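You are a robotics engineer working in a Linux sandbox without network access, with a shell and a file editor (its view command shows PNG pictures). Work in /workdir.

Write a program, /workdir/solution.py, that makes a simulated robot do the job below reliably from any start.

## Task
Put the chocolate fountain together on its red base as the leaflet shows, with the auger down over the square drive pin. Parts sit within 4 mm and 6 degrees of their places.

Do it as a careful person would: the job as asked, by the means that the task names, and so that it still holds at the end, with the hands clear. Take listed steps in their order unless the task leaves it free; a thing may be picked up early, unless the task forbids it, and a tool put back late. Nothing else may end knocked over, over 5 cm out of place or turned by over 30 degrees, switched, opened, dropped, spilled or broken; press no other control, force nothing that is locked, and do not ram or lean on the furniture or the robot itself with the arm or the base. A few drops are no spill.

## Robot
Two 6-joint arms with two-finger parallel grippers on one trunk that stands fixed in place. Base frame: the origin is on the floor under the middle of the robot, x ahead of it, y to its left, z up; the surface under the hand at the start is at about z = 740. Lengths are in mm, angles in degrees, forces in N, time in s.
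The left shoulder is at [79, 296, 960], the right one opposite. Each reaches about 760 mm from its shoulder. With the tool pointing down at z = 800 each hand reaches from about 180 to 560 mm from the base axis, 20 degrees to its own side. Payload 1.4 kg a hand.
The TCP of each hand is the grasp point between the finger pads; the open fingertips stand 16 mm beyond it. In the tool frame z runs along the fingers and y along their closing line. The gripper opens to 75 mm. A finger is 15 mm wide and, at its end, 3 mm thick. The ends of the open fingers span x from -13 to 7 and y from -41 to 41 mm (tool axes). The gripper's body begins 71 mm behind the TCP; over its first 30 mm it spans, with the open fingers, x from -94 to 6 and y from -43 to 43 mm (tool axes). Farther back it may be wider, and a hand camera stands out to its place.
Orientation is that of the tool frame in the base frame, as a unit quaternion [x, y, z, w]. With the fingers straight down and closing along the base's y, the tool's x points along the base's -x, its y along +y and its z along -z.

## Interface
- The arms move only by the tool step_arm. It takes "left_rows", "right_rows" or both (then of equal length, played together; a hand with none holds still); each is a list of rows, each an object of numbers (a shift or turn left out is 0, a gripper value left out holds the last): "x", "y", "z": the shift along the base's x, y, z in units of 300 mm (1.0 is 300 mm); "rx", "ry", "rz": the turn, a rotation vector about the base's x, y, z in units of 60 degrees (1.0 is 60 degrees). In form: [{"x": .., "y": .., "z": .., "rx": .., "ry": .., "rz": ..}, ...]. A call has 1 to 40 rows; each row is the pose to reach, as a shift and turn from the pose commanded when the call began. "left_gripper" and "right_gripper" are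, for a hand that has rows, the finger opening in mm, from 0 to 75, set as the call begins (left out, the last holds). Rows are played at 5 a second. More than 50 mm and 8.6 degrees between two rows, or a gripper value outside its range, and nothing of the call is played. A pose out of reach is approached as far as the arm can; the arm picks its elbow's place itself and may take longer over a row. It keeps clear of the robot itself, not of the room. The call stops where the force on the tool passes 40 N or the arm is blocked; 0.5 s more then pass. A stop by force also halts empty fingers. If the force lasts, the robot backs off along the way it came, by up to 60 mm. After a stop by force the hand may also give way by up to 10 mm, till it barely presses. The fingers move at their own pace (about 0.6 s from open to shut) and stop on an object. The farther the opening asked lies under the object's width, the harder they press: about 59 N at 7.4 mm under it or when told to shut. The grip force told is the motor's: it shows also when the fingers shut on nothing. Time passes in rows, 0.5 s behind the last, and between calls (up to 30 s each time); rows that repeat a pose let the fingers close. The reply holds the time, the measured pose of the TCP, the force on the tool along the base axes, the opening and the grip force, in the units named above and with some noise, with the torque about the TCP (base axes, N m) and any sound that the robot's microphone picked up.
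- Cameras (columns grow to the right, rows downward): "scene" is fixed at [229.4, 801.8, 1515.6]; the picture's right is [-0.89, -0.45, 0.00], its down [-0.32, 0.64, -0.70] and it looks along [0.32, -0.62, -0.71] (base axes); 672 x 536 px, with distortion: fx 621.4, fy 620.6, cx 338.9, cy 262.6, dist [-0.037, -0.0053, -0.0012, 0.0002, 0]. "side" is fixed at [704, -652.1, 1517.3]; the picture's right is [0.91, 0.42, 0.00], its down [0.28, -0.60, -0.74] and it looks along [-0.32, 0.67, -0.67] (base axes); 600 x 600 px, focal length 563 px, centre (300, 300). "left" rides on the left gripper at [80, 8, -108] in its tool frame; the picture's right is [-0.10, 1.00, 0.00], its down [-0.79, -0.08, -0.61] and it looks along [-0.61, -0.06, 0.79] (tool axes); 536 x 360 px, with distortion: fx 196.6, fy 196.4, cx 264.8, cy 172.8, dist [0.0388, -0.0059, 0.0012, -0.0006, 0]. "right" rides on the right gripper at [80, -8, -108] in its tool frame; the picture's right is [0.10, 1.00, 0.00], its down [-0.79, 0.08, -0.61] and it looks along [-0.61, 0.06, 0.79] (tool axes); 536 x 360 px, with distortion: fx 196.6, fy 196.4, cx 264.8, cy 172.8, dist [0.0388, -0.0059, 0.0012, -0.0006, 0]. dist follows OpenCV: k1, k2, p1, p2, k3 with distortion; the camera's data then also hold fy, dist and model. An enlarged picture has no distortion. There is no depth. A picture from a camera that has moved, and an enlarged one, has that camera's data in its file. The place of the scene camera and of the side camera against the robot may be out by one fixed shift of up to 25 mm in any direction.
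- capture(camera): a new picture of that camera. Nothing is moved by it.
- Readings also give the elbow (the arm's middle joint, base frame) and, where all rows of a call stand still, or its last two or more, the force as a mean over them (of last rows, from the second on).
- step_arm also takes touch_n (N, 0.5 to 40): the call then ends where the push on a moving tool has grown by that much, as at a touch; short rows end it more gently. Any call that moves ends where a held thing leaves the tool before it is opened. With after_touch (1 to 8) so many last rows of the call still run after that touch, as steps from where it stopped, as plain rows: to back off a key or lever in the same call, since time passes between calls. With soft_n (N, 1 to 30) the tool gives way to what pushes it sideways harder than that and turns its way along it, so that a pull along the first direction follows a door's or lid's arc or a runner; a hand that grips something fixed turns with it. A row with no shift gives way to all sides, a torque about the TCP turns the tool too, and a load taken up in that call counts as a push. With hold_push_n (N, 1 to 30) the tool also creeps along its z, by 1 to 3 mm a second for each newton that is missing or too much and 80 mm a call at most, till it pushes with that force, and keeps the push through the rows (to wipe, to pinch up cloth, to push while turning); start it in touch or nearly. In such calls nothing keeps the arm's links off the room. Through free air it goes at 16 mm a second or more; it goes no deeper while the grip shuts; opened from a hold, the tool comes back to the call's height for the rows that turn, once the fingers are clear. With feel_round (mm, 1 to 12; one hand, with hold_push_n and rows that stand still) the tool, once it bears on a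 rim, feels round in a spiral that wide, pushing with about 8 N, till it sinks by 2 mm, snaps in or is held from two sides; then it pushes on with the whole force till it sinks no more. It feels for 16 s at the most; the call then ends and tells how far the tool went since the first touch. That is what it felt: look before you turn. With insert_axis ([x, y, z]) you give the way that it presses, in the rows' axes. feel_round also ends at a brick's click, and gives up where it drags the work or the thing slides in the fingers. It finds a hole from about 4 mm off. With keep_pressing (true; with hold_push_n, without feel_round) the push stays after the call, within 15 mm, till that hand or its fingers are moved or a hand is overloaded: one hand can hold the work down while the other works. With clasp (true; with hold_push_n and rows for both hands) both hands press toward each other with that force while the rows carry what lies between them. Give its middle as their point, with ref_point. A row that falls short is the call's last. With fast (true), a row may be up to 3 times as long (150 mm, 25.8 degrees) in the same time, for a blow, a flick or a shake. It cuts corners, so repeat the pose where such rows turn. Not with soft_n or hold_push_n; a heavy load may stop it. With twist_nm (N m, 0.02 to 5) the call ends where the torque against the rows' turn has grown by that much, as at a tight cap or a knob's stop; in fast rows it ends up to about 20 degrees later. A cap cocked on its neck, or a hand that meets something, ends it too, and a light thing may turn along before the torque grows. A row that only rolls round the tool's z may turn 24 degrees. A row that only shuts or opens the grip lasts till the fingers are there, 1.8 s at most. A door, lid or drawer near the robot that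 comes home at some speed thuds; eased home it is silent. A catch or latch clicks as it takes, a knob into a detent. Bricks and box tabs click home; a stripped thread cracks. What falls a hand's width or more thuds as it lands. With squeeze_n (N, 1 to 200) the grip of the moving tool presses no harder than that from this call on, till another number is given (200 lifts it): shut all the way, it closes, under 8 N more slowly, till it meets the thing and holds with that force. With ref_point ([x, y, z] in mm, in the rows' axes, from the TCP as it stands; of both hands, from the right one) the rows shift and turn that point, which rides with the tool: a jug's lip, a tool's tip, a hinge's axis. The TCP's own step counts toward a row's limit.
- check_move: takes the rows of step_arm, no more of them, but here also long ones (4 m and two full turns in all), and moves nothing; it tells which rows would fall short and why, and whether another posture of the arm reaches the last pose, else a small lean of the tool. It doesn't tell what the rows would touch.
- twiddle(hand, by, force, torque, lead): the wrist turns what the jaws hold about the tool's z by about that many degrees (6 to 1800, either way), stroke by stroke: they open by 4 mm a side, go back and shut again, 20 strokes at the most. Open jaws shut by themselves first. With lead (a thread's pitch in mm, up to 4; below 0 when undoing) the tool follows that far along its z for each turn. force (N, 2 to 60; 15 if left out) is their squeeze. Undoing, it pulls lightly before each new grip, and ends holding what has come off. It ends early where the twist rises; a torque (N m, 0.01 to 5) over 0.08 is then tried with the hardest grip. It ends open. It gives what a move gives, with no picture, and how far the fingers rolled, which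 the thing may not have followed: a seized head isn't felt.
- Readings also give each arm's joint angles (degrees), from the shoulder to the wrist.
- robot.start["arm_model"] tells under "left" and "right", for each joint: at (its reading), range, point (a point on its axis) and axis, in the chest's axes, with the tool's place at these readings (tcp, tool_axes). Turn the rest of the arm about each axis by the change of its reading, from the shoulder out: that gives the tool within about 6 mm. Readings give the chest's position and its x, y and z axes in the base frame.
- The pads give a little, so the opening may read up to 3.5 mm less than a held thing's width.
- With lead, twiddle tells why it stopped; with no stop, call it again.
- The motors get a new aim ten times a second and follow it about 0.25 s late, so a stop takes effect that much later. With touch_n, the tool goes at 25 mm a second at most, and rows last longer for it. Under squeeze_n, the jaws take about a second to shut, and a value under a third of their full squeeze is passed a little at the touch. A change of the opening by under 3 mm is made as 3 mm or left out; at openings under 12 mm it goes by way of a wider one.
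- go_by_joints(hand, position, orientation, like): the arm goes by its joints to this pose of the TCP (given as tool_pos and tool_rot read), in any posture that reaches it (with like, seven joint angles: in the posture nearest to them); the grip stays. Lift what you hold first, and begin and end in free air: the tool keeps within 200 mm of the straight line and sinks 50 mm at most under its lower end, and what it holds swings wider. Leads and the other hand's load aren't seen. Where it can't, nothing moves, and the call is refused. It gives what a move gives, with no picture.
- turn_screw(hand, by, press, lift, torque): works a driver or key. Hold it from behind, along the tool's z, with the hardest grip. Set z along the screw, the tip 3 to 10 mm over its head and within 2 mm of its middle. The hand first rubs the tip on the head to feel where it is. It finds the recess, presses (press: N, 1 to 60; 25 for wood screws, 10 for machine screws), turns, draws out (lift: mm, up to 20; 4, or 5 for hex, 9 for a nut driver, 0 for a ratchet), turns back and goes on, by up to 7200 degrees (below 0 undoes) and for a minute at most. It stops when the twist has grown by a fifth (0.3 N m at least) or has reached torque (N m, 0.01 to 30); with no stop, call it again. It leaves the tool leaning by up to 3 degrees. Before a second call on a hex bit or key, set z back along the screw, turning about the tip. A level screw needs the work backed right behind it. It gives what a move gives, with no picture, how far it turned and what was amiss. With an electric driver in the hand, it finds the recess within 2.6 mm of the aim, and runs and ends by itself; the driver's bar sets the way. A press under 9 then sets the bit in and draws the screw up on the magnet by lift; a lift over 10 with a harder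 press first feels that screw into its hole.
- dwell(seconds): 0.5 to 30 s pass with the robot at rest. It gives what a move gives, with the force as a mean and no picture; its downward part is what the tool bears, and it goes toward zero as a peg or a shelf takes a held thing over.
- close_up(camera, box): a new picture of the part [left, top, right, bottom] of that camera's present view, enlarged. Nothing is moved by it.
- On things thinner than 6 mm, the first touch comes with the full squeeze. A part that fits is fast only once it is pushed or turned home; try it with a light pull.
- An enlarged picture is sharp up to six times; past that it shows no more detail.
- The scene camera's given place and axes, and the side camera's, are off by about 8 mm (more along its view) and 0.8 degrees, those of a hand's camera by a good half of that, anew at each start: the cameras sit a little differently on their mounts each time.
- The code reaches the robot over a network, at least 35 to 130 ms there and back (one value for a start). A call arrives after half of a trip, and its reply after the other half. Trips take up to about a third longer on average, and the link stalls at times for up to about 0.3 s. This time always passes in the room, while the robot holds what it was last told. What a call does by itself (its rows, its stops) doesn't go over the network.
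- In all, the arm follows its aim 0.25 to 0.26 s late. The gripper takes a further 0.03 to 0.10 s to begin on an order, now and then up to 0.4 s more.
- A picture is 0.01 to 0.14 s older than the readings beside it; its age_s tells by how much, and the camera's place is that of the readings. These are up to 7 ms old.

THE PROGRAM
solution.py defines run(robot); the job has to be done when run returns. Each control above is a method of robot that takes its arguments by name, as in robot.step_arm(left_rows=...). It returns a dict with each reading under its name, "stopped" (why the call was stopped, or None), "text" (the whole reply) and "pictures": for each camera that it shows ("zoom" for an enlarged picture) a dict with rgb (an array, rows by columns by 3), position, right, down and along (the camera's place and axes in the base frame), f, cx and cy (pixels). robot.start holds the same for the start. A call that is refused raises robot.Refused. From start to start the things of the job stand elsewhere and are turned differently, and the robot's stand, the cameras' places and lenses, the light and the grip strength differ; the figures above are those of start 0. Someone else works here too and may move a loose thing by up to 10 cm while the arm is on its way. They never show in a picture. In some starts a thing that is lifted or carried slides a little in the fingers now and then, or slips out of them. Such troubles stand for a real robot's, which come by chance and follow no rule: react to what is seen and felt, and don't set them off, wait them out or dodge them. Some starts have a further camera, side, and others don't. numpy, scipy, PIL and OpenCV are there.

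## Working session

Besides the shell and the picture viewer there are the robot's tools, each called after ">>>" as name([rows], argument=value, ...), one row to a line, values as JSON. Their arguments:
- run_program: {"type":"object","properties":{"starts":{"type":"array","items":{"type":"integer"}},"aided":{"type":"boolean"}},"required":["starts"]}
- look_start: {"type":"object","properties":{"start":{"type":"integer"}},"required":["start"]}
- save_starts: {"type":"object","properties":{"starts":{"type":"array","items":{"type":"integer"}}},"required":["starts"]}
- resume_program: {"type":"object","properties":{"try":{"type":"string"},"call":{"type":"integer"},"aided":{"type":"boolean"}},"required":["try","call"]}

Start 0 reads:
time_s: 0.0
left_tool_pos: [322.1, 230.5, 984.9]
left_tool_rot: [-0.002, 1.0, 0.003, 0.002]
left_ft_force: [1.4, 0.6, 0.2]
left_moment: [0.0, -0.01, 0.02]
left_opening: 75.0
left_grip_force: 0.0
left_joint angles: [12.9, 9.0, 0.0, 93.7, 77.2, 90.3, 13.1]
left_elbow: [120.0, 286.1, 1221.1]
right_tool_pos: [286.7, -424.7, 983.0]
right_tool_rot: [0.002, 1.0, -0.008, 0.0]
right_ft_force: [-0.4, 0.3, -0.1]
right_moment: [0.01, 0.05, 0.03]
right_opening: 75.0
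right_grip_force: 0.0
right_joint angles: [-24.2, 5.3, 0.0, 98.3, 76.0, 90.8, -24.0]
right_elbow: [100.1, -317.9, 1222.7]
chest position: [0.1, -0.0, 960.1]
chest axes: [[1.0, -0.0004, 0.0], [0.0004, 1.0, 0.0], [0.0, 0.0, 1.0]]
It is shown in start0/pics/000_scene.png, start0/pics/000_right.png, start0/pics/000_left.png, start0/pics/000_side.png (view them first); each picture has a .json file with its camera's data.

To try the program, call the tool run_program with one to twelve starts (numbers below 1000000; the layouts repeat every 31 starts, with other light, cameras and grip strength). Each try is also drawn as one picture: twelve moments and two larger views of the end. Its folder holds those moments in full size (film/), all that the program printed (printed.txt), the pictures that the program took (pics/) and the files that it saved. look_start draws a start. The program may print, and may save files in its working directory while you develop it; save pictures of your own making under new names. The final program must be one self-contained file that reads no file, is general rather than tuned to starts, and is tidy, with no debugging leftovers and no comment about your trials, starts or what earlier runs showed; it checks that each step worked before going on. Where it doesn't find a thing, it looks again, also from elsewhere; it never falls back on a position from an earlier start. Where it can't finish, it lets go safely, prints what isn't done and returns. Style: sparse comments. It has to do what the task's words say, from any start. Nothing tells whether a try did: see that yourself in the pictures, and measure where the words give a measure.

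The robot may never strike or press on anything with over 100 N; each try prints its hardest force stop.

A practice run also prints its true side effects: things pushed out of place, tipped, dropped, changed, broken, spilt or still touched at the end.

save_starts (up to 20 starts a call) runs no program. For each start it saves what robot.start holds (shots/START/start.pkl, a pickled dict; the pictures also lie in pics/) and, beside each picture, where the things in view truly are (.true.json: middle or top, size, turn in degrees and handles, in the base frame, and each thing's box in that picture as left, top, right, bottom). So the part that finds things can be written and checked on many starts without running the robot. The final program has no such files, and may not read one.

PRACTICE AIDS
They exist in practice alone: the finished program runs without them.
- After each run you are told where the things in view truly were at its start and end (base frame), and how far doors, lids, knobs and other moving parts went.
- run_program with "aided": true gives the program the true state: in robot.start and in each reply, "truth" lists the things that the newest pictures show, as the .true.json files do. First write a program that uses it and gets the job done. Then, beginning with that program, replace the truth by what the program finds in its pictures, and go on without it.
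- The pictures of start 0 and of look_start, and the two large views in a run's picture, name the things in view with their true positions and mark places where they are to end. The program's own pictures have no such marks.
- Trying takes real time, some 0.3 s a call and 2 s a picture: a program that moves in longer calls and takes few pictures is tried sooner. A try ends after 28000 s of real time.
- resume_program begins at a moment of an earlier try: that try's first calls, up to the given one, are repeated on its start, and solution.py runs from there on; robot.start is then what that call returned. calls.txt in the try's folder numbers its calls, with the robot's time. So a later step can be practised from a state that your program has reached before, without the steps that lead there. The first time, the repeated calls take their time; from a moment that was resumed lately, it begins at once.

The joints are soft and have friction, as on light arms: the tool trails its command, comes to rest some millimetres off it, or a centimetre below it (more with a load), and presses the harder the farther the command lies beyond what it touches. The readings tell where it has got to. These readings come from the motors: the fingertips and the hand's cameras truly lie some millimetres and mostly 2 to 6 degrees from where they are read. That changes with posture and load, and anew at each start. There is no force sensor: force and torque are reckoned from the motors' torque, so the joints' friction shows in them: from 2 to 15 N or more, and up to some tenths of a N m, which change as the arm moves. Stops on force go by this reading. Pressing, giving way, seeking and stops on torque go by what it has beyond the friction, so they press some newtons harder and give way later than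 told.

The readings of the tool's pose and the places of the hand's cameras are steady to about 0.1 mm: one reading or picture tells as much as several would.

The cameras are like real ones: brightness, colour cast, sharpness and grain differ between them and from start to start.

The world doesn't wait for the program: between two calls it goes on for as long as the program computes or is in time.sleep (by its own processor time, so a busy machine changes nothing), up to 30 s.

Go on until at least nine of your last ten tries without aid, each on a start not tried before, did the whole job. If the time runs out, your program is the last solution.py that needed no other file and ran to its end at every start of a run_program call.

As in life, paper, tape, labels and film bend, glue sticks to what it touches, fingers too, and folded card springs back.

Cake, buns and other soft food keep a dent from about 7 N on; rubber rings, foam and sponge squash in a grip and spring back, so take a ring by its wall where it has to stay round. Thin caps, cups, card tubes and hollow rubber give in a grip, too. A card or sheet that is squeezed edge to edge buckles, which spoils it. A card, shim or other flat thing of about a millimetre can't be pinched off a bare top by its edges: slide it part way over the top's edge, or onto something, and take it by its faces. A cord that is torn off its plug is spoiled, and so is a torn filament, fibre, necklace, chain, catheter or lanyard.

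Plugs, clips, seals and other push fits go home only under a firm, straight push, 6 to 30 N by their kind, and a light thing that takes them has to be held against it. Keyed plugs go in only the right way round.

```bash
cd /workdir; ls -laR . | head -60; nproc; free -g; python3 -c "import cv2, scipy, numpy; print(cv2.__version__, scipy.__version__, numpy.__version__)"
```

```text
.:
total 16
drwxr-xr-x  4 agent agent 4096 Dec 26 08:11 .
drwxr-xr-x 22 root  root  4096 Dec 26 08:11 ..
drwxr-xr-x  2 agent agent 4096 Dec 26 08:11 pics
drwxr-xr-x  3 agent agent 4096 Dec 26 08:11 start0

./pics:
total 8
drwxr-xr-x 2 agent agent 4096 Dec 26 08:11 .
drwxr-xr-x 4 agent agent 4096 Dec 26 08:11 ..

./start0:
total 12
drwxr-xr-x 3 agent agent 4096 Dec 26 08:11 .
drwxr-xr-x 4 agent agent 4096 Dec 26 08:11 ..
drwxr-xr-x 2 agent agent 4096 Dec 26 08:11 pics

./start0/pics:
total 1520
drwxr-xr-x 2 agent agent   4096 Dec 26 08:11 .
drwxr-xr-x 3 agent agent   4096 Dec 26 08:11 ..
-rw-r--r-- 1 agent agent    276 Jan  1  1970 000_left.json
-rw-r--r-- 1 agent agent 242498 Jan  1  1970 000_left.png
-rw-r--r-- 1 agent agent    276 Jan  1  1970 000_right.json
-rw-r--r-- 1 agent agent 232379 Jan  1  1970 000_right.png
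-rw-r--r-- 1 agent agent    274 Jan  1  1970 000_scene.json
-rw-r--r-- 1 agent agent 516526 Jan  1  1970 000_scene.png
-rw-r--r-- 1 agent agent    194 Jan  1  1970 000_side.json
-rw-r--r-- 1 agent agent 530705 Jan  1  1970 000_side.png
2
               total        used        free      shared  buff/cache   available
Mem:               3           0           3           0           0           3
Swap:              0           0           0
4.12.0 1.16.1 2.3.5
```

View /workdir/start0/pics/000_scene.png

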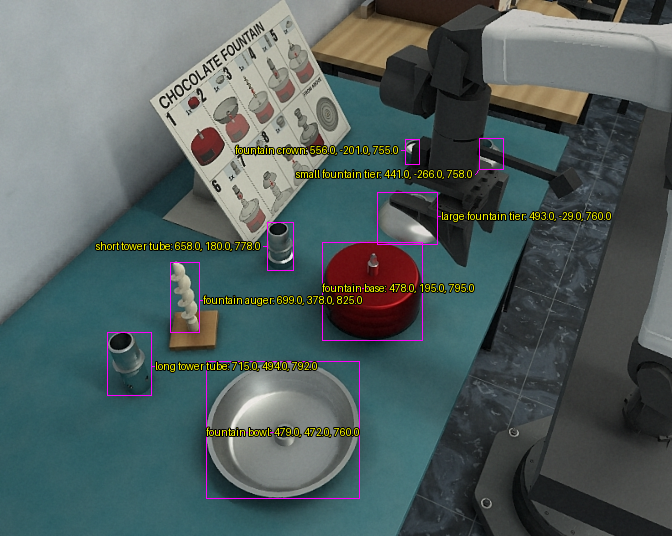

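View /workdir/start0/pics/000_side.png

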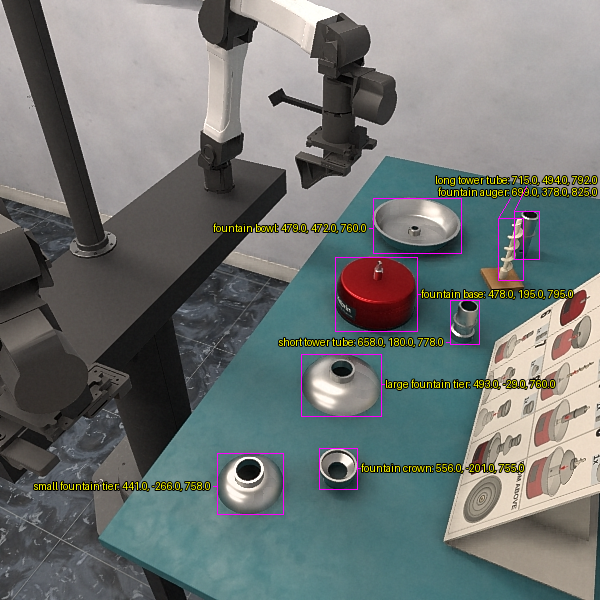

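View /workdir/start0/pics/000_left.png

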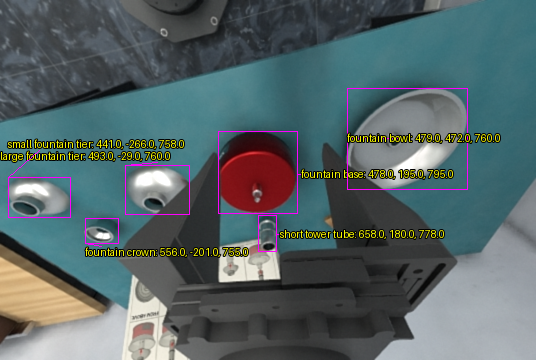

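View /workdir/start0/pics/000_right.png

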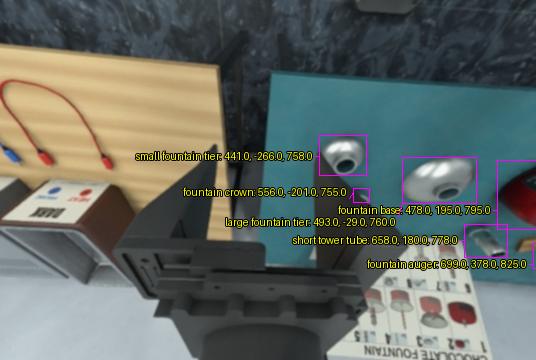

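>>> save_starts(starts=[0,1,2,3,4,5,6,7,8,9,10,11,12,13,14,15,16,17,18,19])

```text
shots/0: start.pkl, pics/000_scene.true.json, pics/000_right.true.json, pics/000_left.true.json, pics/000_side.true.json
shots/1: start.pkl, pics/000_scene.true.json, pics/000_right.true.json, pics/000_left.true.json, pics/000_side.true.json
shots/2: start.pkl, pics/000_scene.true.json, pics/000_right.true.json, pics/000_left.true.json, pics/000_side.true.json
shots/3: start.pkl, pics/000_scene.true.json, pics/000_right.true.json, pics/000_left.true.json, pics/000_side.true.json
shots/4: start.pkl, pics/000_scene.true.json, pics/000_right.true.json, pics/000_left.true.json, pics/000_side.true.json
shots/5: start.pkl, pics/000_scene.true.json, pics/000_right.true.json, pics/000_left.true.json, pics/000_side.true.json
shots/6: start.pkl, pics/000_scene.true.json, pics/000_right.true.json, pics/000_left.true.json, pics/000_side.true.json
shots/7: start.pkl, pics/000_scene.true.json, pics/000_right.true.json, pics/000_left.true.json, pics/000_side.true.json
shots/8: start.pkl, pics/000_scene.true.json, pics/000_right.true.json, pics/000_left.true.json, pics/000_side.true.json
shots/9: start.pkl, pics/000_scene.true.json, pics/000_right.true.json, pics/000_left.true.json, pics/000_side.true.json
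shots/10: start.pkl, pics/000_scene.true.json, pics/000_right.true.json, pics/000_left.true.json, pics/000_side.true.json
shots/11: start.pkl, pics/000_scene.true.json, pics/000_right.true.json, pics/000_left.true.json, pics/000_side.true.json
shots/12: start.pkl, pics/000_scene.true.json, pics/000_right.true.json, pics/000_left.true.json, pics/000_side.true.json
shots/13: start.pkl, pics/000_scene.true.json, pics/000_right.true.json, pics/000_left.true.json, pics/000_side.true.json
shots/14: start.pkl, pics/000_scene.true.json, pics/000_right.true.json, pics/000_left.true.json, pics/000_side.true.json
shots/15: start.pkl, pics/000_scene.true.json, pics/000_right.true.json, pics/000_left.true.json, pics/000_side.true.json
shots/16: start.pkl, pics/000_scene.true.json, pics/000_right.true.json, pics/000_left.true.json, pics/000_side.true.json
shots/17: start.pkl, pics/000_scene.true.json, pics/000_right.true.json, pics/000_left.true.json, pics/000_side.true.json
shots/18: start.pkl, pics/000_scene.true.json, pics/000_right.true.json, pics/000_left.true.json, pics/000_side.true.json
shots/19: start.pkl, pics/000_scene.true.json, pics/000_right.true.json, pics/000_left.true.json, pics/000_side.true.json
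```

```bash
cd /workdir; cat start0/pics/*.json; ls -R shots | head -40
```

```text
{"position": [242.3, 238.8, 1092.0], "right": [0.0957, 0.9954, 0.0045], "down": [0.7854, -0.0783, 0.6139], "along": [0.6115, -0.0553, -0.7894], "f": 196.6, "cx": 264.8, "cy": 172.8, "fy": 196.4, "dist": [0.0388, -0.0059, 0.0012, -0.0006, 0], "model": "radial", "age_s": 0.021}{"position": [206.7, -430.1, 1091.5], "right": [-0.0921, 0.9956, -0.0169], "down": [0.7875, 0.0833, 0.6106], "along": [0.6094, 0.043, -0.7918], "f": 196.6, "cx": 264.8, "cy": 172.8, "fy": 196.4, "dist": [0.0388, -0.0059, 0.0012, -0.0006, 0], "model": "radial", "age_s": 0.031}{"position": [229.4, 801.8, 1515.6], "right": [-0.8917, -0.4526, 0.0], "down": [-0.3233, 0.637, -0.6998], "along": [0.3167, -0.624, -0.7143], "f": 621.4, "cx": 338.9, "cy": 262.6, "fy": 620.6, "dist": [-0.037, -0.0053, -0.0012, 0.0002, 0], "model": "radial", "age_s": 0.067}{"position": [704.0, -652.1, 1517.3], "right": [0.9061, 0.423, 0.0], "down": [0.2823, -0.6046, -0.7448], "along": [-0.3151, 0.6749, -0.6672], "f": 562.6, "cx": 300.0, "cy": 300.0, "age_s": 0.07}shots:
0
1
10
11
12
13
14
15
16
17
18
19
2
3
4
5
6
7
8
9

shots/0:
pics
start.pkl

shots/0/pics:
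000_left.json
000_left.png
000_left.true.json
000_right.json
000_right.png
000_right.true.json
000_scene.json
000_scene.png
000_scene.true.json
000_side.json
000_side.png
000_side.true.json
```

>>> save_starts(starts=[20,21,22,23,24,25,26,27,28,29,30,31,32,33,34,35,36,37,38,39])

```text
shots/20: start.pkl, pics/000_scene.true.json, pics/000_right.true.json, pics/000_left.true.json, pics/000_side.true.json
shots/21: start.pkl, pics/000_scene.true.json, pics/000_right.true.json, pics/000_left.true.json, pics/000_side.true.json
shots/22: start.pkl, pics/000_scene.true.json, pics/000_right.true.json, pics/000_left.true.json, pics/000_side.true.json
shots/23: start.pkl, pics/000_scene.true.json, pics/000_right.true.json, pics/000_left.true.json, pics/000_side.true.json
shots/24: start.pkl, pics/000_scene.true.json, pics/000_right.true.json, pics/000_left.true.json, pics/000_side.true.json
shots/25: start.pkl, pics/000_scene.true.json, pics/000_right.true.json, pics/000_left.true.json, pics/000_side.true.json
shots/26: start.pkl, pics/000_scene.true.json, pics/000_right.true.json, pics/000_left.true.json, pics/000_side.true.json
shots/27: start.pkl, pics/000_scene.true.json, pics/000_right.true.json, pics/000_left.true.json, pics/000_side.true.json
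shots/28: start.pkl, pics/000_scene.true.json, pics/000_right.true.json, pics/000_left.true.json, pics/000_side.true.json
shots/29: start.pkl, pics/000_scene.true.json, pics/000_right.true.json, pics/000_left.true.json, pics/000_side.true.json
shots/30: start.pkl, pics/000_scene.true.json, pics/000_right.true.json, pics/000_left.true.json, pics/000_side.true.json
shots/31: start.pkl, pics/000_scene.true.json, pics/000_right.true.json, pics/000_left.true.json, pics/000_side.true.json
shots/32: start.pkl, pics/000_scene.true.json, pics/000_right.true.json, pics/000_left.true.json, pics/000_side.true.json
shots/33: start.pkl, pics/000_scene.true.json, pics/000_right.true.json, pics/000_left.true.json, pics/000_side.true.json
shots/34: start.pkl, pics/000_scene.true.json, pics/000_right.true.json, pics/000_left.true.json, pics/000_side.true.json
shots/35: start.pkl, pics/000_scene.true.json, pics/000_right.true.json, pics/000_left.true.json, pics/000_side.true.json
shots/36: start.pkl, pics/000_scene.true.json, pics/000_right.true.json, pics/000_left.true.json, pics/000_side.true.json
shots/37: start.pkl, pics/000_scene.true.json, pics/000_right.true.json, pics/000_left.true.json, pics/000_side.true.json
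shots/38: start.pkl, pics/000_scene.true.json, pics/000_right.true.json, pics/000_left.true.json, pics/000_side.true.json
shots/39: start.pkl, pics/000_scene.true.json, pics/000_right.true.json, pics/000_left.true.json, pics/000_side.true.json
```

```bash
cd /workdir; cat shots/0/pics/000_scene.true.json; echo; python3 -c "
import pickle
s=pickle.load(open('shots/0/start.pkl','rb'))
for k,v in s.items():
    if k=='pictures':
        for c,p in v.items(): print(c,{a:(b if a!='rgb' else b.shape) for a,b in p.items()})
    else: print(k,':',v)
"
```

```text
{"time_s": 0.0, "things": [{"name": "fountain base", "centre": [478.0, 195.0, 795.0], "size": [160.0, 162.0, 110.0], "yaw": -37.0, "tilt": 0, "foot_top_z": [740.0, 850.0], "box": [322, 242, 422, 340]}, {"name": "fountain bowl", "centre": [479.0, 472.0, 760.0], "size": [198.0, 198.0, 40.0], "yaw": -85.0, "tilt": 0, "foot_top_z": [740.0, 780.0], "box": [206, 361, 359, 498]}, {"name": "fountain auger", "centre": [699.0, 378.0, 825.0], "size": [26.0, 26.0, 146.0], "yaw": -59.0, "tilt": 0, "foot_top_z": [752.0, 898.0], "box": [170, 262, 199, 332]}, {"name": "long tower tube", "centre": [715.0, 494.0, 792.0], "size": [44.0, 44.0, 105.0], "yaw": 14.0, "tilt": 0, "foot_top_z": [740.0, 845.0], "box": [107, 332, 151, 395]}, {"name": "large fountain tier", "centre": [493.0, -29.0, 760.0], "size": [140.0, 140.0, 40.0], "yaw": -96.0, "tilt": 0, "foot_top_z": [740.0, 780.0], "box": [377, 192, 437, 244]}, {"name": "short tower tube", "centre": [658.0, 180.0, 778.0], "size": [44.0, 44.0, 76.0], "yaw": 20.0, "tilt": 0, "foot_top_z": [740.0, 816.0], "box": [267, 222, 293, 270]}, {"name": "small fountain tier", "centre": [441.0, -266.0, 758.0], "size": [100.0, 100.0, 36.0], "yaw": 158.0, "tilt": 0, "foot_top_z": [740.0, 776.0], "box": [479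, 138, 503, 169]}, {"name": "fountain crown", "centre": [556.0, -201.0, 755.0], "size": [56.0, 56.0, 31.0], "yaw": 166.0, "tilt": 0, "foot_top_z": [740.0, 771.0], "box": [405, 139, 419, 164]}]}
stopped : None
text : time_s: 0.0
left_tool_pos: [322.1, 230.5, 984.9]
left_tool_rot: [-0.002, 1.0, 0.003, 0.002]
left_ft_force: [1.4, 0.6, 0.2]
left_moment: [0.0, -0.01, 0.02]
left_opening: 75.0
left_grip_force: 0.0
left_joint angles: [12.9, 9.0, 0.0, 93.7, 77.2, 90.3, 13.1]
left_elbow: [120.0, 286.1, 1221.1]
right_tool_pos: [286.7, -424.7, 983.0]
right_tool_rot: [0.002, 1.0, -0.008, 0.0]
right_ft_force: [-0.4, 0.3, -0.1]
right_moment: [0.01, 0.05, 0.03]
right_opening: 75.0
right_grip_force: 0.0
right_joint angles: [-24.2, 5.3, 0.0, 98.3, 76.0, 90.8, -24.0]
right_elbow: [100.1, -317.9, 1222.7]
chest position: [0.1, -0.0, 960.1]
chest axes: [[1.0, -0.0004, 0.0], [0.0004, 1.0, 0.0], [0.0, 0.0, 1.0]]
time_s : 0.0
left_tool_pos : [322.1, 230.5, 984.9]
left_tool_rot : [-0.002, 1.0, 0.003, 0.002]
left_ft_force : [1.4, 0.6, 0.2]
left_moment : [0.0, -0.01, 0.02]
left_opening : 75.0
left_grip_force : 0.0
left_joint angles : [12.9, 9.0, 0.0, 93.7, 77.2, 90.3, 13.1]
left_elbow : [120.0, 286.1, 1221.1]
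right_tool_pos : [286.7, -424.7, 983.0]
right_tool_rot : [0.002, 1.0, -0.008, 0.0]
right_ft_force : [-0.4, 0.3, -0.1]
right_moment : [0.01, 0.05, 0.03]
right_opening : 75.0
right_grip_force : 0.0
right_joint angles : [-24.2, 5.3, 0.0, 98.3, 76.0, 90.8, -24.0]
right_elbow : [100.1, -317.9, 1222.7]
chest position : [0.1, -0.0, 960.1]
chest axes : [[1.0, -0.0004, 0.0], [0.0004, 1.0, 0.0], [0.0, 0.0, 1.0]]
scene {'position': array([ 229.4,  801.8, 1515.6]), 'right': array([-0.8917, -0.4526,  0.    ]), 'down': array([-0.3233,  0.637 , -0.6998]), 'along': array([ 0.3167, -0.624 , -0.7143]), 'f': 621.4, 'cx': 338.9, 'cy': 262.6, 'fy': 620.6, 'dist': array([-0.037 , -0.0053, -0.0012,  0.0002,  0.    ]), 'model': 'radial', 'age_s': 0.067, 'rgb': (536, 672, 3)}
right {'position': array([ 206.7, -430.1, 1091.5]), 'right': array([-0.0921,  0.9956, -0.0169]), 'down': array([0.7875, 0.0833, 0.6106]), 'along': array([ 0.6094,  0.043 , -0.7918]), 'f': 196.6, 'cx': 264.8, 'cy': 172.8, 'fy': 196.4, 'dist': array([ 0.0388, -0.0059,  0.0012, -0.0006,  0.    ]), 'model': 'radial', 'age_s': 0.031, 'rgb': (360, 536, 3)}
left {'position': array([ 242.3,  238.8, 1092. ]), 'right': array([0.0957, 0.9954, 0.0045]), 'down': array([ 0.7854, -0.0783,  0.6139]), 'along': array([ 0.6115, -0.0553, -0.7894]), 'f': 196.6, 'cx': 264.8, 'cy': 172.8, 'fy': 196.4, 'dist': array([ 0.0388, -0.0059,  0.0012, -0.0006,  0.    ]), 'model': 'radial', 'age_s': 0.021, 'rgb': (360, 536, 3)}
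side {'position': array([ 704. , -652.1, 1517.3]), 'right': array([0.9061, 0.423 , 0.    ]), 'down': array([ 0.2823, -0.6046, -0.7448]), 'along': array([-0.3151,  0.6749, -0.6672]), 'f': 562.6, 'cx': 300.0, 'cy': 300.0, 'age_s': 0.07, 'rgb': (600, 600, 3)}
arm_model : {'left': {'at': [12.92, 8.97, 0.0, 93.74, 77.16, 90.34, 13.11], 'range': [[-148.0, 173.0], [-88.0, 118.0], [0.0, 0.0], [2.0, 175.0], [-88.0, 88.0], [2.0, 178.0], [-118.0, 118.0]], 'point': [[60.0, 300.0, -40.9], [79.5, 295.5, 0.0], [79.5, 295.5, 0.0], [119.6, 286.3, 260.8], [365.4, 229.9, 265.4], [404.1, 221.1, 191.5], [365.7, 230.1, 156.1]], 'axis': [[0.0, 0.0, -1.0], [0.2236, 0.9747, 0.0], [0.0, 0.0, 0.0], [0.2236, 0.9747, 0.0], [0.2236, 0.9747, 0.0], [0.9747, -0.2236, 0.0023], [-0.0035, -0.0053, 1.0]], 'slides': [False, False, False, False, False, False, False], 'tcp': [322.2, 230.6, 24.9], 'tool_axes': [[-1.0, -0.0032, -0.0036], [-0.0033, 1.0, 0.0053], [0.0035, 0.0053, -1.0]]}, 'right': {'at': [-24.24, 5.28, 0.0, 98.33, 76.0, 90.81, -24.03], 'range': [[-148.0, 173.0], [-88.0, 118.0], [0.0, 0.0], [2.0, 175.0], [-88.0, 88.0], [2.0, 178.0], [-118.0, 118.0]], 'point': [[60.0, -300.0, -40.9], [78.2, -308.2, 0.0], [78.2, -308.2, 0.0], [100.4, -318.2, 262.9], [330.4, -421.7, 263.5], [366.9, -438.2, 189.8], [330.9, -422.5, 154.2]], 'axis': [[0.0, 0.0, 1.0], [0.4105, 0.9119, 0.0], [0.0, 0.0, 0.0], [0.4105, 0.9119, 0.0], [0.4105, 0.9119, 0.0], [-0.9118, 0.4105, -0.0067], [0.0003, -0.0157, -0.9999]], 'slides': [False, False, False, False, False, False, False], 'tcp': [286.9, -424.4, 23.2], 'tool_axes': [[-1.0, 0.0036, -0.0003], [0.0037, 0.9999, -0.0157], [0.0003, -0.0157, -0.9999]]}}
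```

```bash
cd /workdir; cat > lay.py <<'E'
import pickle, json, glob, numpy as np
for s in range(40):
    st=pickle.load(open(f'shots/{s}/start.pkl','rb'))
    T={}
    for f in glob.glob(f'shots/{s}/pics/*.true.json'):
        for t in json.load(open(f))['things']: T[t['name']]=t
    print(s, list(st['pictures']), 'scene',st['pictures']['scene']['position'].round(), 'L',st['left_tool_pos'],'R',st['right_tool_pos'], st['chest position'])
    print('    ',' | '.join(f"{n.replace('fountain ','').replace('tower ','')} {t['centre'][0]:.0f},{t['centre'][1]:.0f},{t['foot_top_z'][0]:.0f} {t['size'][0]:.0f}x{t['size'][2]:.0f}" for n,t in T.items()))
E
python3 lay.py
```

```text
0 ['scene', 'right', 'left', 'side'] scene [ 229.  802. 1516.] L [322.1, 230.5, 984.9] R [286.7, -424.7, 983.0] [0.1, -0.0, 960.1]
     base 478,195,740 160x110 | bowl 479,472,740 198x40 | auger 699,378,752 26x146 | long tube 715,494,740 44x105 | large tier 493,-29,740 140x40 | short tube 658,180,740 44x76 | small tier 441,-266,740 100x36 | crown 556,-201,740 56x31
1 ['scene', 'right', 'left', 'side'] scene [ 368. -639. 1455.] L [230.4, 493.7, 983.9] R [270.9, -43.0, 985.3] [-0.2, 0.0, 959.9]
     base 431,205,740 160x110 | bowl 481,457,740 198x40 | auger 715,342,752 26x146 | long tube 751,219,740 44x105 | large tier 479,-52,740 140x40 | short tube 577,274,740 44x76 | small tier 408,-273,740 100x36 | crown 636,-141,740 56x31
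2 ['scene', 'right', 'left', 'side'] scene [ 601. -285. 1650.] L [285.6, 273.4, 985.5] R [271.6, -18.1, 985.1] [0.0, -0.0, 959.8]
     base 471,259,740 160x110 | bowl 406,588,740 198x40 | auger 509,418,752 26x146 | long tube 669,291,740 44x105 | large tier 368,36,740 140x40 | short tube 373,383,740 44x76 | small tier 341,-147,740 100x36 | crown 459,-127,740 56x31 | peg block 509,418,740 70x30
3 ['scene', 'right', 'left', 'side'] scene [ 326. -628. 1584.] L [235.9, 489.7, 983.9] R [282.8, -431.9, 1005.7] [-0.1, -0.1, 959.9]
     base 412,190,740 160x110 | bowl 499,432,740 198x40 | auger 777,267,752 26x146 | long tube 613,210,740 44x105 | large tier 445,-23,740 140x40 | short tube 617,-100,740 44x76 | small tier 527,-249,740 100x36 | crown 607,33,740 56x31
4 ['scene', 'right', 'left', 'side'] scene [ 675.  630. 1669.] L [218.0, 512.0, 982.4] R [265.0, -65.8, 985.0] [-0.1, 0.1, 960.1]
     base 336,207,740 160x110 | bowl 351,459,740 198x40 | auger 491,271,752 26x146 | long tube 519,390,740 44x105 | large tier 473,-165,740 140x40 | short tube 608,343,740 44x76 | small tier 323,-28,740 100x36 | crown 523,65,740 56x31 | peg block 491,271,740 70x30
5 ['scene', 'right', 'left', 'side'] scene [ 755.  806. 1502.] L [349.3, 232.2, 985.0] R [281.2, -434.6, 983.8] [-0.0, -0.0, 960.2]
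     base 438,184,740 160x110 | bowl 463,489,740 198x40 | auger 634,303,752 26x146 | long tube 636,63,740 44x105 | large tier 403,-49,740 140x40 | short tube 545,-60,740 44x76 | small tier 475,-305,740 100x36 | crown 648,-123,740 56x31 | peg block 634,303,740 70x30
6 ['scene', 'right', 'left', 'side'] scene [-191.  576. 1957.] L [247.5, 478.9, 1013.5] R [274.4, -445.4, 1008.8] [0.1, -0.1, 960.0]
     base 528,156,740 160x110 | bowl 481,463,740 198x40 | auger 711,259,752 26x146 | long tube 722,421,740 44x105 | large tier 471,-39,740 140x40 | short tube 501,-172,740 44x76 | small tier 473,-306,740 100x36 | crown 427,-170,740 56x31
7 ['scene', 'right', 'left', 'side'] scene [ 692.  866. 1488.] L [281.8, 388.4, 985.3] R [270.1, 31.0, 984.1] [0.0, -0.2, 960.0]
     base 396,301,740 160x110 | bowl 384,513,740 198x40 | auger 570,444,752 26x146 | long tube 596,357,740 44x105 | large tier 246,118,740 140x40 | short tube 490,-8,740 44x76 | small tier 316,-58,740 100x36 | crown 399,93,740 56x31 | peg block 570,444,740 70x30 | leaflet 679,4,740 420x265
8 ['scene', 'right', 'left', 'side'] scene [ 607.  880. 1533.] L [267.8, 412.8, 985.3] R [271.4, 13.5, 984.1] [0.0, 0.0, 959.9]
     base 392,319,740 160x110 | bowl 332,549,740 198x40 | auger 510,526,752 26x146 | long tube 555,645,740 44x105 | large tier 314,127,740 140x40 | short tube 543,417,740 44x76 | small tier 504,-47,740 100x36 | crown 536,213,740 56x31 | peg block 510,526,740 70x30
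9 ['scene', 'right', 'left', 'side'] scene [-516. -986. 1814.] L [317.5, 280.1, 1024.4] R [273.1, 0.1, 985.0] [-0.0, 0.1, 959.9]
     base 345,220,740 160x110 | bowl 311,509,740 198x40 | auger 479,464,752 26x146 | long tube 459,561,740 44x105 | large tier 244,9,740 140x40 | short tube 541,-77,740 44x76 | small tier 395,-139,740 100x36 | crown 525,34,740 56x31 | peg block 479,464,740 70x30
10 ['scene', 'right', 'left', 'side'] scene [ 680. -275. 1668.] L [303.4, 249.3, 985.6] R [263.9, -70.6, 985.2] [0.0, 0.2, 959.9]
     base 385,191,740 160x110 | bowl 332,467,740 198x40 | auger 498,424,752 26x146 | long tube 240,145,740 44x105 | large tier 254,-69,740 140x40 | short tube 509,47,740 44x76 | small tier 397,-259,740 100x36 | crown 391,-34,740 56x31 | peg block 498,424,740 70x30
11 ['scene', 'right', 'left', 'side'] scene [ 636. -668. 1813.] L [316.7, 235.8, 985.0] R [263.3, -79.6, 1023.5] [-0.0, 0.0, 959.9]
     base 402,197,740 160x110 | bowl 396,481,740 198x40 | auger 720,225,752 26x146 | long tube 568,373,740 44x105 | large tier 359,-5,740 140x40 | short tube 569,287,740 44x76 | small tier 477,-175,740 100x36 | crown 531,-54,740 56x31
12 ['scene', 'right', 'left', 'side'] scene [ 110.  739. 1455.] L [320.0, 230.1, 985.5] R [317.5, -103.5, 985.4] [0.0, 0.1, 960.0]
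     base 448,197,740 160x110 | bowl 450,416,740 198x40 | auger 728,241,752 26x146 | long tube 656,479,740 44x105 | large tier 466,2,740 140x40 | short tube 608,162,740 44x76 | small tier 416,-262,740 100x36 | crown 609,-25,740 56x31
13 ['scene', 'right', 'left', 'side'] scene [ 716. -437. 1458.] L [284.5, 274.7, 985.4] R [272.3, -18.9, 1006.9] [0.1, -0.2, 960.0]
     base 403,240,740 160x110 | bowl 447,468,740 198x40 | auger 719,332,752 26x146 | long tube 685,496,740 44x105 | large tier 394,53,740 140x40 | short tube 544,12,740 44x76 | small tier 390,-121,740 100x36 | crown 583,194,740 56x31
14 ['scene', 'right', 'left', 'side'] scene [ 790. -615. 1960.] L [239.1, 489.0, 973.9] R [266.9, -52.5, 984.7] [-0.1, 0.1, 960.1]
     base 492,153,740 160x110 | bowl 381,400,740 198x40 | auger 630,364,752 26x146 | long tube 633,537,740 44x105 | large tier 378,-63,740 140x40 | short tube 322,150,740 44x76 | small tier 406,-296,740 100x36 | crown 515,-102,740 56x31
15 ['scene', 'right', 'left', 'side'] scene [ 317. -608. 1510.] L [240.6, 484.3, 984.9] R [261.6, -79.5, 984.6] [0.1, -0.0, 960.0]
     base 465,172,740 160x110 | bowl 438,418,740 198x40 | auger 732,265,752 26x146 | long tube 616,511,740 44x105 | large tier 478,-38,740 140x40 | short tube 611,-51,740 44x76 | small tier 397,-273,740 100x36 | crown 606,229,740 56x31
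16 ['scene', 'right', 'left', 'side'] scene [ 338. -542. 1651.] L [287.7, 170.9, 985.6] R [279.7, -435.6, 982.9] [0.0, -0.0, 960.0]
     base 501,160,740 160x110 | bowl 464,412,740 198x40 | auger 630,348,752 26x146 | long tube 730,148,740 44x105 | large tier 433,-60,740 140x40 | short tube 571,-152,740 44x76 | small tier 456,-287,740 100x36 | crown 625,-73,740 56x31
17 ['scene', 'right', 'left', 'side'] scene [ 708.  737. 1662.] L [313.4, 238.8, 985.2] R [268.9, -44.7, 985.5] [0.1, 0.0, 959.9]
     base 449,273,740 160x110 | bowl 437,518,740 198x40 | auger 677,294,752 26x146 | long tube 616,178,740 44x105 | large tier 372,22,740 140x40 | short tube 514,9,740 44x76 | small tier 421,-177,740 100x36 | crown 561,-182,740 56x31 | peg block 677,294,740 70x30
18 ['scene', 'right', 'left', 'side'] scene [ 400. -648. 1405.] L [294.6, 155.7, 1024.1] R [269.7, -45.4, 984.7] [-0.0, 0.0, 960.1]
     base 440,188,740 160x110 | bowl 402,417,740 198x40 | auger 689,310,752 26x146 | long tube 700,183,740 44x105 | large tier 480,-24,740 140x40 | short tube 612,116,740 44x76 | small tier 351,-239,740 100x36 | crown 496,-272,740 56x31
19 ['scene', 'right', 'left', 'side'] scene [ 689. -436. 1545.] L [341.3, 332.7, 985.2] R [271.2, -25.6, 985.0] [0.1, -0.1, 960.2]
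     base 519,280,740 160x110 | bowl 448,532,740 198x40 | auger 670,390,752 26x146 | long tube 601,527,740 44x105 | large tier 535,89,740 140x40 | short tube 714,235,740 44x76 | small tier 441,-136,740 100x36 | crown 410,1,740 56x31 | peg block 670,390,740 70x30
20 ['scene', 'right', 'left', 'side'] scene [ 739. -296. 1590.] L [184.2, 528.1, 1018.1] R [271.5, 24.7, 984.5] [-0.0, 0.0, 960.0]
     base 397,266,740 160x110 | bowl 348,511,740 198x40 | auger 556,405,752 26x146 | long tube 630,509,740 44x105 | large tier 456,56,740 140x40 | short tube 665,392,740 44x76 | small tier 310,-121,740 100x36 | crown 516,-167,740 56x31
21 ['scene', 'right', 'left', 'side'] scene [  49.  714. 1579.] L [282.6, 178.2, 1016.6] R [293.7, -415.8, 983.3] [-0.0, -0.0, 960.0]
     base 476,208,740 160x110 | bowl 515,472,740 198x40 | auger 747,313,752 26x146 | long tube 616,190,740 44x105 | large tier 497,32,740 140x40 | short tube 624,-109,740 44x76 | small tier 402,-179,740 100x36 | crown 536,-104,740 56x31
22 ['scene', 'right', 'left', 'side'] scene [ 622. -360. 1695.] L [293.9, 262.6, 1017.3] R [270.0, -35.4, 985.6] [0.1, 0.1, 959.9]
     base 432,265,740 160x110 | bowl 556,642,740 198x40 | auger 631,412,752 26x146 | long tube 629,312,740 44x105 | large tier 489,27,740 140x40 | short tube 646,196,740 44x76 | small tier 476,-194,740 100x36 | crown 317,8,740 56x31
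23 ['scene', 'right', 'left', 'side'] scene [ 219.  841. 1590.] L [297.0, 260.6, 1033.4] R [270.3, -32.2, 985.0] [-0.0, -0.0, 960.1]
     base 399,286,740 160x110 | bowl 402,569,740 198x40 | auger 668,379,752 26x146 | long tube 560,521,740 44x105 | large tier 485,66,740 140x40 | short tube 534,218,740 44x76 | small tier 342,-135,740 100x36 | crown 338,-3,740 56x31
24 ['scene', 'right', 'left', 'side'] scene [ 198.  712. 1726.] L [229.2, 495.2, 1003.3] R [269.6, -42.3, 985.5] [-0.1, 0.0, 960.1]
     base 389,184,740 160x110 | bowl 478,566,740 198x40 | auger 636,347,752 26x146 | long tube 447,321,740 44x105 | large tier 399,-45,740 140x40 | short tube 586,209,740 44x76 | small tier 504,-246,740 100x36 | crown 709,231,740 56x31
25 ['scene', 'right', 'left', 'side'] scene [  12. -688. 2243.] L [327.8, 218.8, 984.1] R [266.8, -52.7, 984.1] [0.2, 0.0, 960.0]
     base 490,211,740 160x110 | bowl 472,492,740 198x40 | auger 640,361,752 26x146 | long tube 653,260,740 44x105 | large tier 480,15,740 140x40 | short tube 344,263,740 44x76 | small tier 493,-193,740 100x36 | crown 684,36,740 56x31 | peg block 640,361,740 70x30
26 ['scene', 'right', 'left', 'side'] scene [ 385. -535. 1514.] L [220.2, 502.1, 1022.2] R [269.4, -37.7, 985.3] [0.1, -0.0, 960.1]
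     base 545,224,740 160x110 | bowl 603,592,740 198x40 | auger 765,304,752 26x146 | long tube 525,390,740 44x105 | large tier 392,3,740 140x40 | short tube 353,151,740 44x76 | small tier 375,-158,740 100x36 | crown 549,-124,740 56x31
27 ['scene', 'right', 'left', 'side'] scene [ 749.  868. 1431.] L [334.4, 282.3, 977.5] R [273.2, -9.5, 984.0] [0.0, -0.1, 960.1]
     base 420,271,740 160x110 | bowl 368,517,740 198x40 | auger 619,462,752 26x146 | long tube 533,610,740 44x105 | large tier 339,49,740 140x40 | short tube 558,83,740 44x76 | small tier 418,-170,740 100x36 | crown 488,-28,740 56x31 | peg block 619,462,740 70x30
28 ['scene', 'right', 'left', 'side'] scene [ 375. -592. 1413.] L [316.1, 232.3, 984.7] R [267.5, -55.6, 984.8] [-0.0, -0.0, 960.0]
     base 422,191,740 160x110 | bowl 488,514,740 198x40 | auger 801,244,752 26x146 | long tube 679,148,740 44x105 | large tier 435,5,740 140x40 | short tube 605,226,740 44x76 | small tier 429,-190,740 100x36 | crown 634,12,740 56x31
29 ['scene', 'right', 'left', 'side'] scene [ 763.  772. 1606.] L [332.6, 214.9, 985.1] R [267.4, -56.0, 985.2] [0.0, -0.0, 959.9]
     base 513,212,740 160x110 | bowl 498,505,740 198x40 | auger 691,382,752 26x146 | long tube 763,266,740 44x105 | large tier 429,6,740 140x40 | short tube 581,-155,740 44x76 | small tier 396,-151,740 100x36 | crown 392,-270,740 56x31
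30 ['scene', 'right', 'left', 'side'] scene [ 791. -570. 1533.] L [297.7, 148.5, 1013.3] R [282.5, -431.0, 983.7] [0.0, -0.0, 960.1]
     base 451,171,740 160x110 | bowl 377,487,740 198x40 | auger 604,351,752 26x146 | long tube 653,483,740 44x105 | large tier 401,-98,740 140x40 | short tube 588,80,740 44x76 | small tier 390,-253,740 100x36 | crown 528,-262,740 56x31
31 ['scene', 'right', 'left', 'side'] scene [ 348. -633. 1435.] L [230.6, 500.3, 1010.3] R [267.6, -52.8, 1012.5] [0.1, 0.0, 959.9]
     base 478,195,740 160x110 | bowl 479,472,740 198x40 | auger 698,378,752 26x146 | long tube 715,495,740 44x105 | large tier 493,-29,740 140x40 | short tube 658,180,740 44x76 | small tier 441,-266,740 100x36 | crown 556,-201,740 56x31
32 ['scene', 'right', 'left', 'side'] scene [ 736. -511. 1560.] L [231.7, 497.0, 984.8] R [316.8, -102.7, 981.9] [0.1, 0.0, 960.0]
     base 431,206,740 160x110 | bowl 480,457,740 198x40 | auger 715,342,752 26x146 | long tube 751,219,740 44x105 | large tier 479,-52,740 140x40 | short tube 576,275,740 44x76 | small tier 408,-273,740 100x36 | crown 636,-141,740 56x31
33 ['scene', 'right', 'left', 'side'] scene [ 763.  855. 1501.] L [295.4, 261.7, 985.3] R [272.2, -7.6, 985.5] [-0.1, -0.1, 960.1]
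     base 471,259,740 160x110 | bowl 406,588,740 198x40 | auger 509,418,752 26x146 | long tube 669,291,740 44x105 | large tier 368,36,740 140x40 | short tube 373,383,740 44x76 | small tier 341,-147,740 100x36 | crown 459,-127,740 56x31 | peg block 509,418,740 70x30
34 ['scene', 'right', 'left', 'side'] scene [ 224. -470. 1693.] L [336.7, 205.3, 985.2] R [282.7, -431.5, 1009.8] [-0.2, 0.1, 959.9]
     base 412,191,740 160x110 | bowl 499,432,740 198x40 | auger 777,268,752 26x146 | long tube 613,210,740 44x105 | large tier 445,-23,740 140x40 | short tube 617,-100,740 44x76 | small tier 528,-249,740 100x36 | crown 607,34,740 56x31
35 ['scene', 'right', 'left', 'side'] scene [ 579. -572. 1443.] L [294.7, 268.8, 1034.4] R [271.6, -23.7, 985.1] [0.0, 0.1, 960.0]
     base 336,207,740 160x110 | bowl 351,458,740 198x40 | auger 491,270,752 26x146 | long tube 519,390,740 44x105 | large tier 473,-166,740 140x40 | short tube 608,343,740 44x76 | small tier 323,-28,740 100x36 | crown 523,65,740 56x31 | peg block 491,270,740 70x30
36 ['scene', 'right', 'left', 'side'] scene [ 176. -425. 1715.] L [238.6, 486.9, 984.1] R [280.5, -434.3, 1021.2] [0.2, -0.1, 960.0]
     base 438,184,740 160x110 | bowl 463,489,740 198x40 | auger 634,303,752 26x146 | long tube 636,63,740 44x105 | large tier 403,-49,740 140x40 | short tube 545,-60,740 44x76 | small tier 475,-305,740 100x36 | crown 648,-124,740 56x31
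37 ['scene', 'right', 'left', 'side'] scene [ 626.  749. 1614.] L [247.1, 478.3, 984.7] R [274.1, -444.8, 983.7] [0.1, 0.1, 959.9]
     base 527,157,740 160x110 | bowl 481,463,740 198x40 | auger 711,259,752 26x146 | long tube 721,421,740 44x105 | large tier 471,-39,740 140x40 | short tube 501,-172,740 44x76 | small tier 473,-305,740 100x36 | crown 427,-170,740 56x31
38 ['scene', 'right', 'left', 'side'] scene [ 667. -242. 1637.] L [259.9, 296.1, 1014.4] R [271.5, 16.5, 985.1] [-0.0, -0.1, 960.0]
     base 396,301,740 160x110 | bowl 383,514,740 198x40 | auger 570,444,752 26x146 | long tube 596,357,740 44x105 | large tier 246,119,740 140x40 | short tube 490,-8,740 44x76 | small tier 316,-58,740 100x36 | crown 399,94,740 56x31 | leaflet 679,4,740 420x265 | peg block 570,444,740 70x30
39 ['scene', 'right', 'left', 'side'] scene [ 588.  913. 1505.] L [260.0, 332.5, 985.3] R [270.8, 20.4, 983.9] [-0.1, 0.2, 960.1]
     base 392,319,740 160x110 | bowl 332,549,740 198x40 | auger 510,526,752 26x146 | long tube 555,645,740 44x105 | large tier 314,127,740 140x40 | short tube 543,417,740 44x76 | small tier 504,-47,740 100x36 | crown 536,213,740 56x31 | peg block 510,526,740 70x30
```

```bash
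cd /workdir; mkdir -p v; python3 -c "
import pickle,cv2,numpy as np
for k in range(3):
  ims=[]
  for s in range(k*12,k*12+12):
    st=pickle.load(open(f'shots/{s}/start.pkl','rb'))
    im=st['pictures']['scene']['rgb'][:,:,::-1].copy()
    im=cv2.resize(im,(504,402))
    cv2.putText(im,str(s),(5,25),0,0.8,(0,255,255),2)
    ims.append(im)
  cv2.imwrite(f'v/m{k}.png',np.vstack([np.hstack(ims[i*4:i*4+4]) for i in range(3)]))
"
```

```text
(no output)
```

View /workdir/v/m0.png

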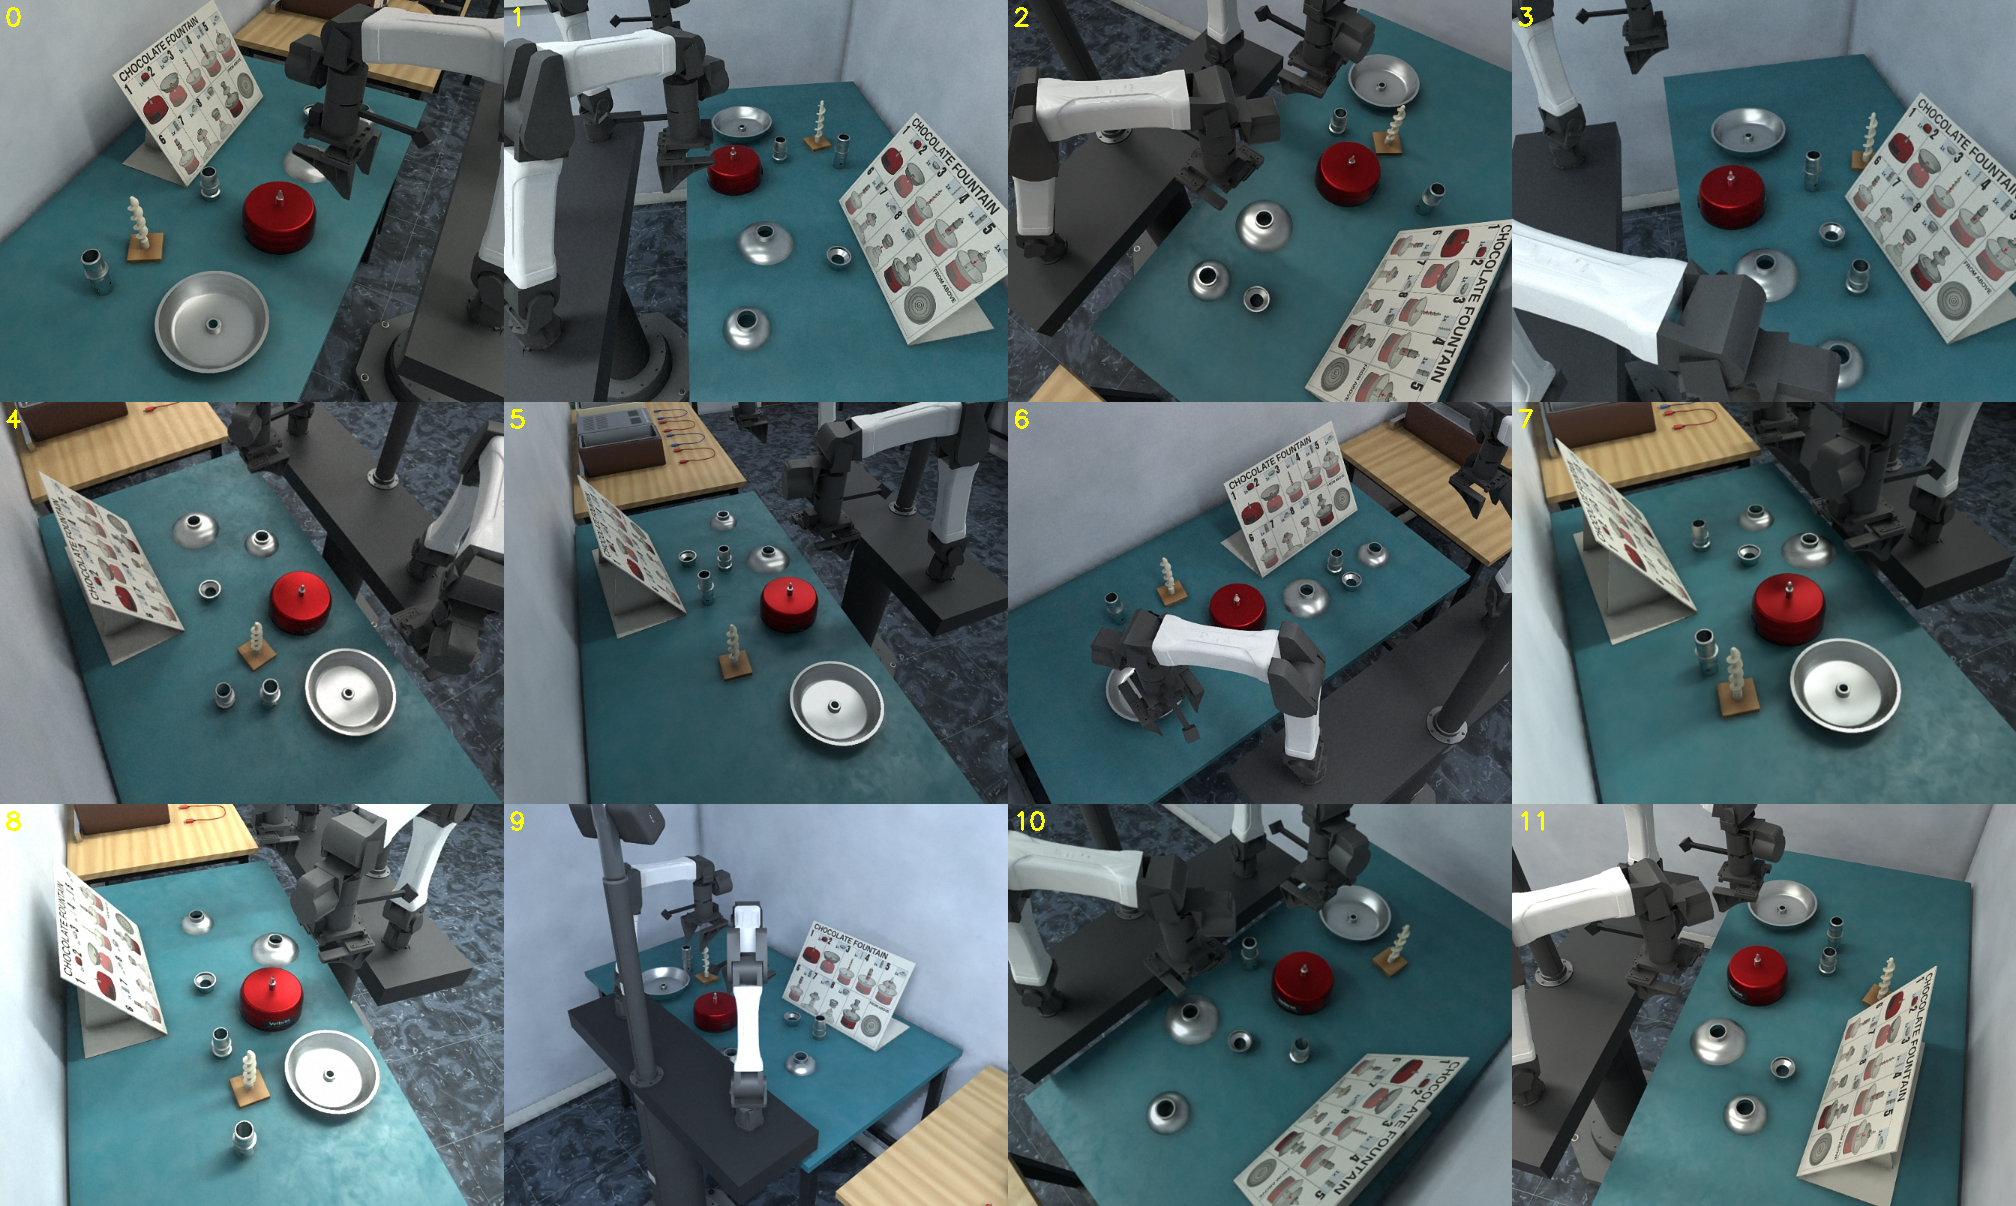

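```bash
cd /workdir; cat > solution.py <<'E'
import numpy as np, cv2, pickle
def run(robot):
    def z(cam, box, name):
        r = robot.close_up(camera=cam, box=box)
        p = r['pictures']['zoom']
        print(name, {k:(v if k!='rgb' else v.shape) for k,v in p.items()})
        cv2.imwrite(name+'.png', p['rgb'][:,:,::-1])
        return r
    r=z('scene',[145,0,360,245],'leaf')
    print(r['text']); print(list(r))
    z('scene',[150,60,262,172],'leaf_a')
    z('scene',[215,20,327,132],'leaf_b')
    z('scene',[195,130,307,242],'leaf_c')
    z('scene',[250,80,362,192],'leaf_d')
    z('scene',[315,235,430,345],'base')
    z('scene',[200,355,365,505],'bowl')
    z('scene',[140,250,240,360],'auger')
    z('scene',[80,315,180,415],'long')
    z('scene',[230,200,330,300],'short')
    z('side',[290,335,390,435],'large')
    z('side',[200,435,300,535],'small')
    z('side',[290,420,390,520],'crown')
    z('side',[460,200,560,300],'auger2')
    z('side',[420,270,520,370],'short2')
    z('side',[330,240,430,340],'base2')
    z('side',[365,175,465,275],'bowl2')
    z('left',[200,120,320,240],'lb')
    r=robot.capture(camera='left'); print(r['text'], list(r['pictures']))
    r=robot.step_arm(left_rows=[{'z':0.05}]); print(r['text'], list(r['pictures']), list(r))
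    r=robot.check_move(left_rows=[{'x':1.0},{'x':1.5},{'x':2.0}]); print(r['text'], list(r))
    r=robot.dwell(seconds=0.5); print(r['text'], list(r))
E
```

```text
(no output)
```

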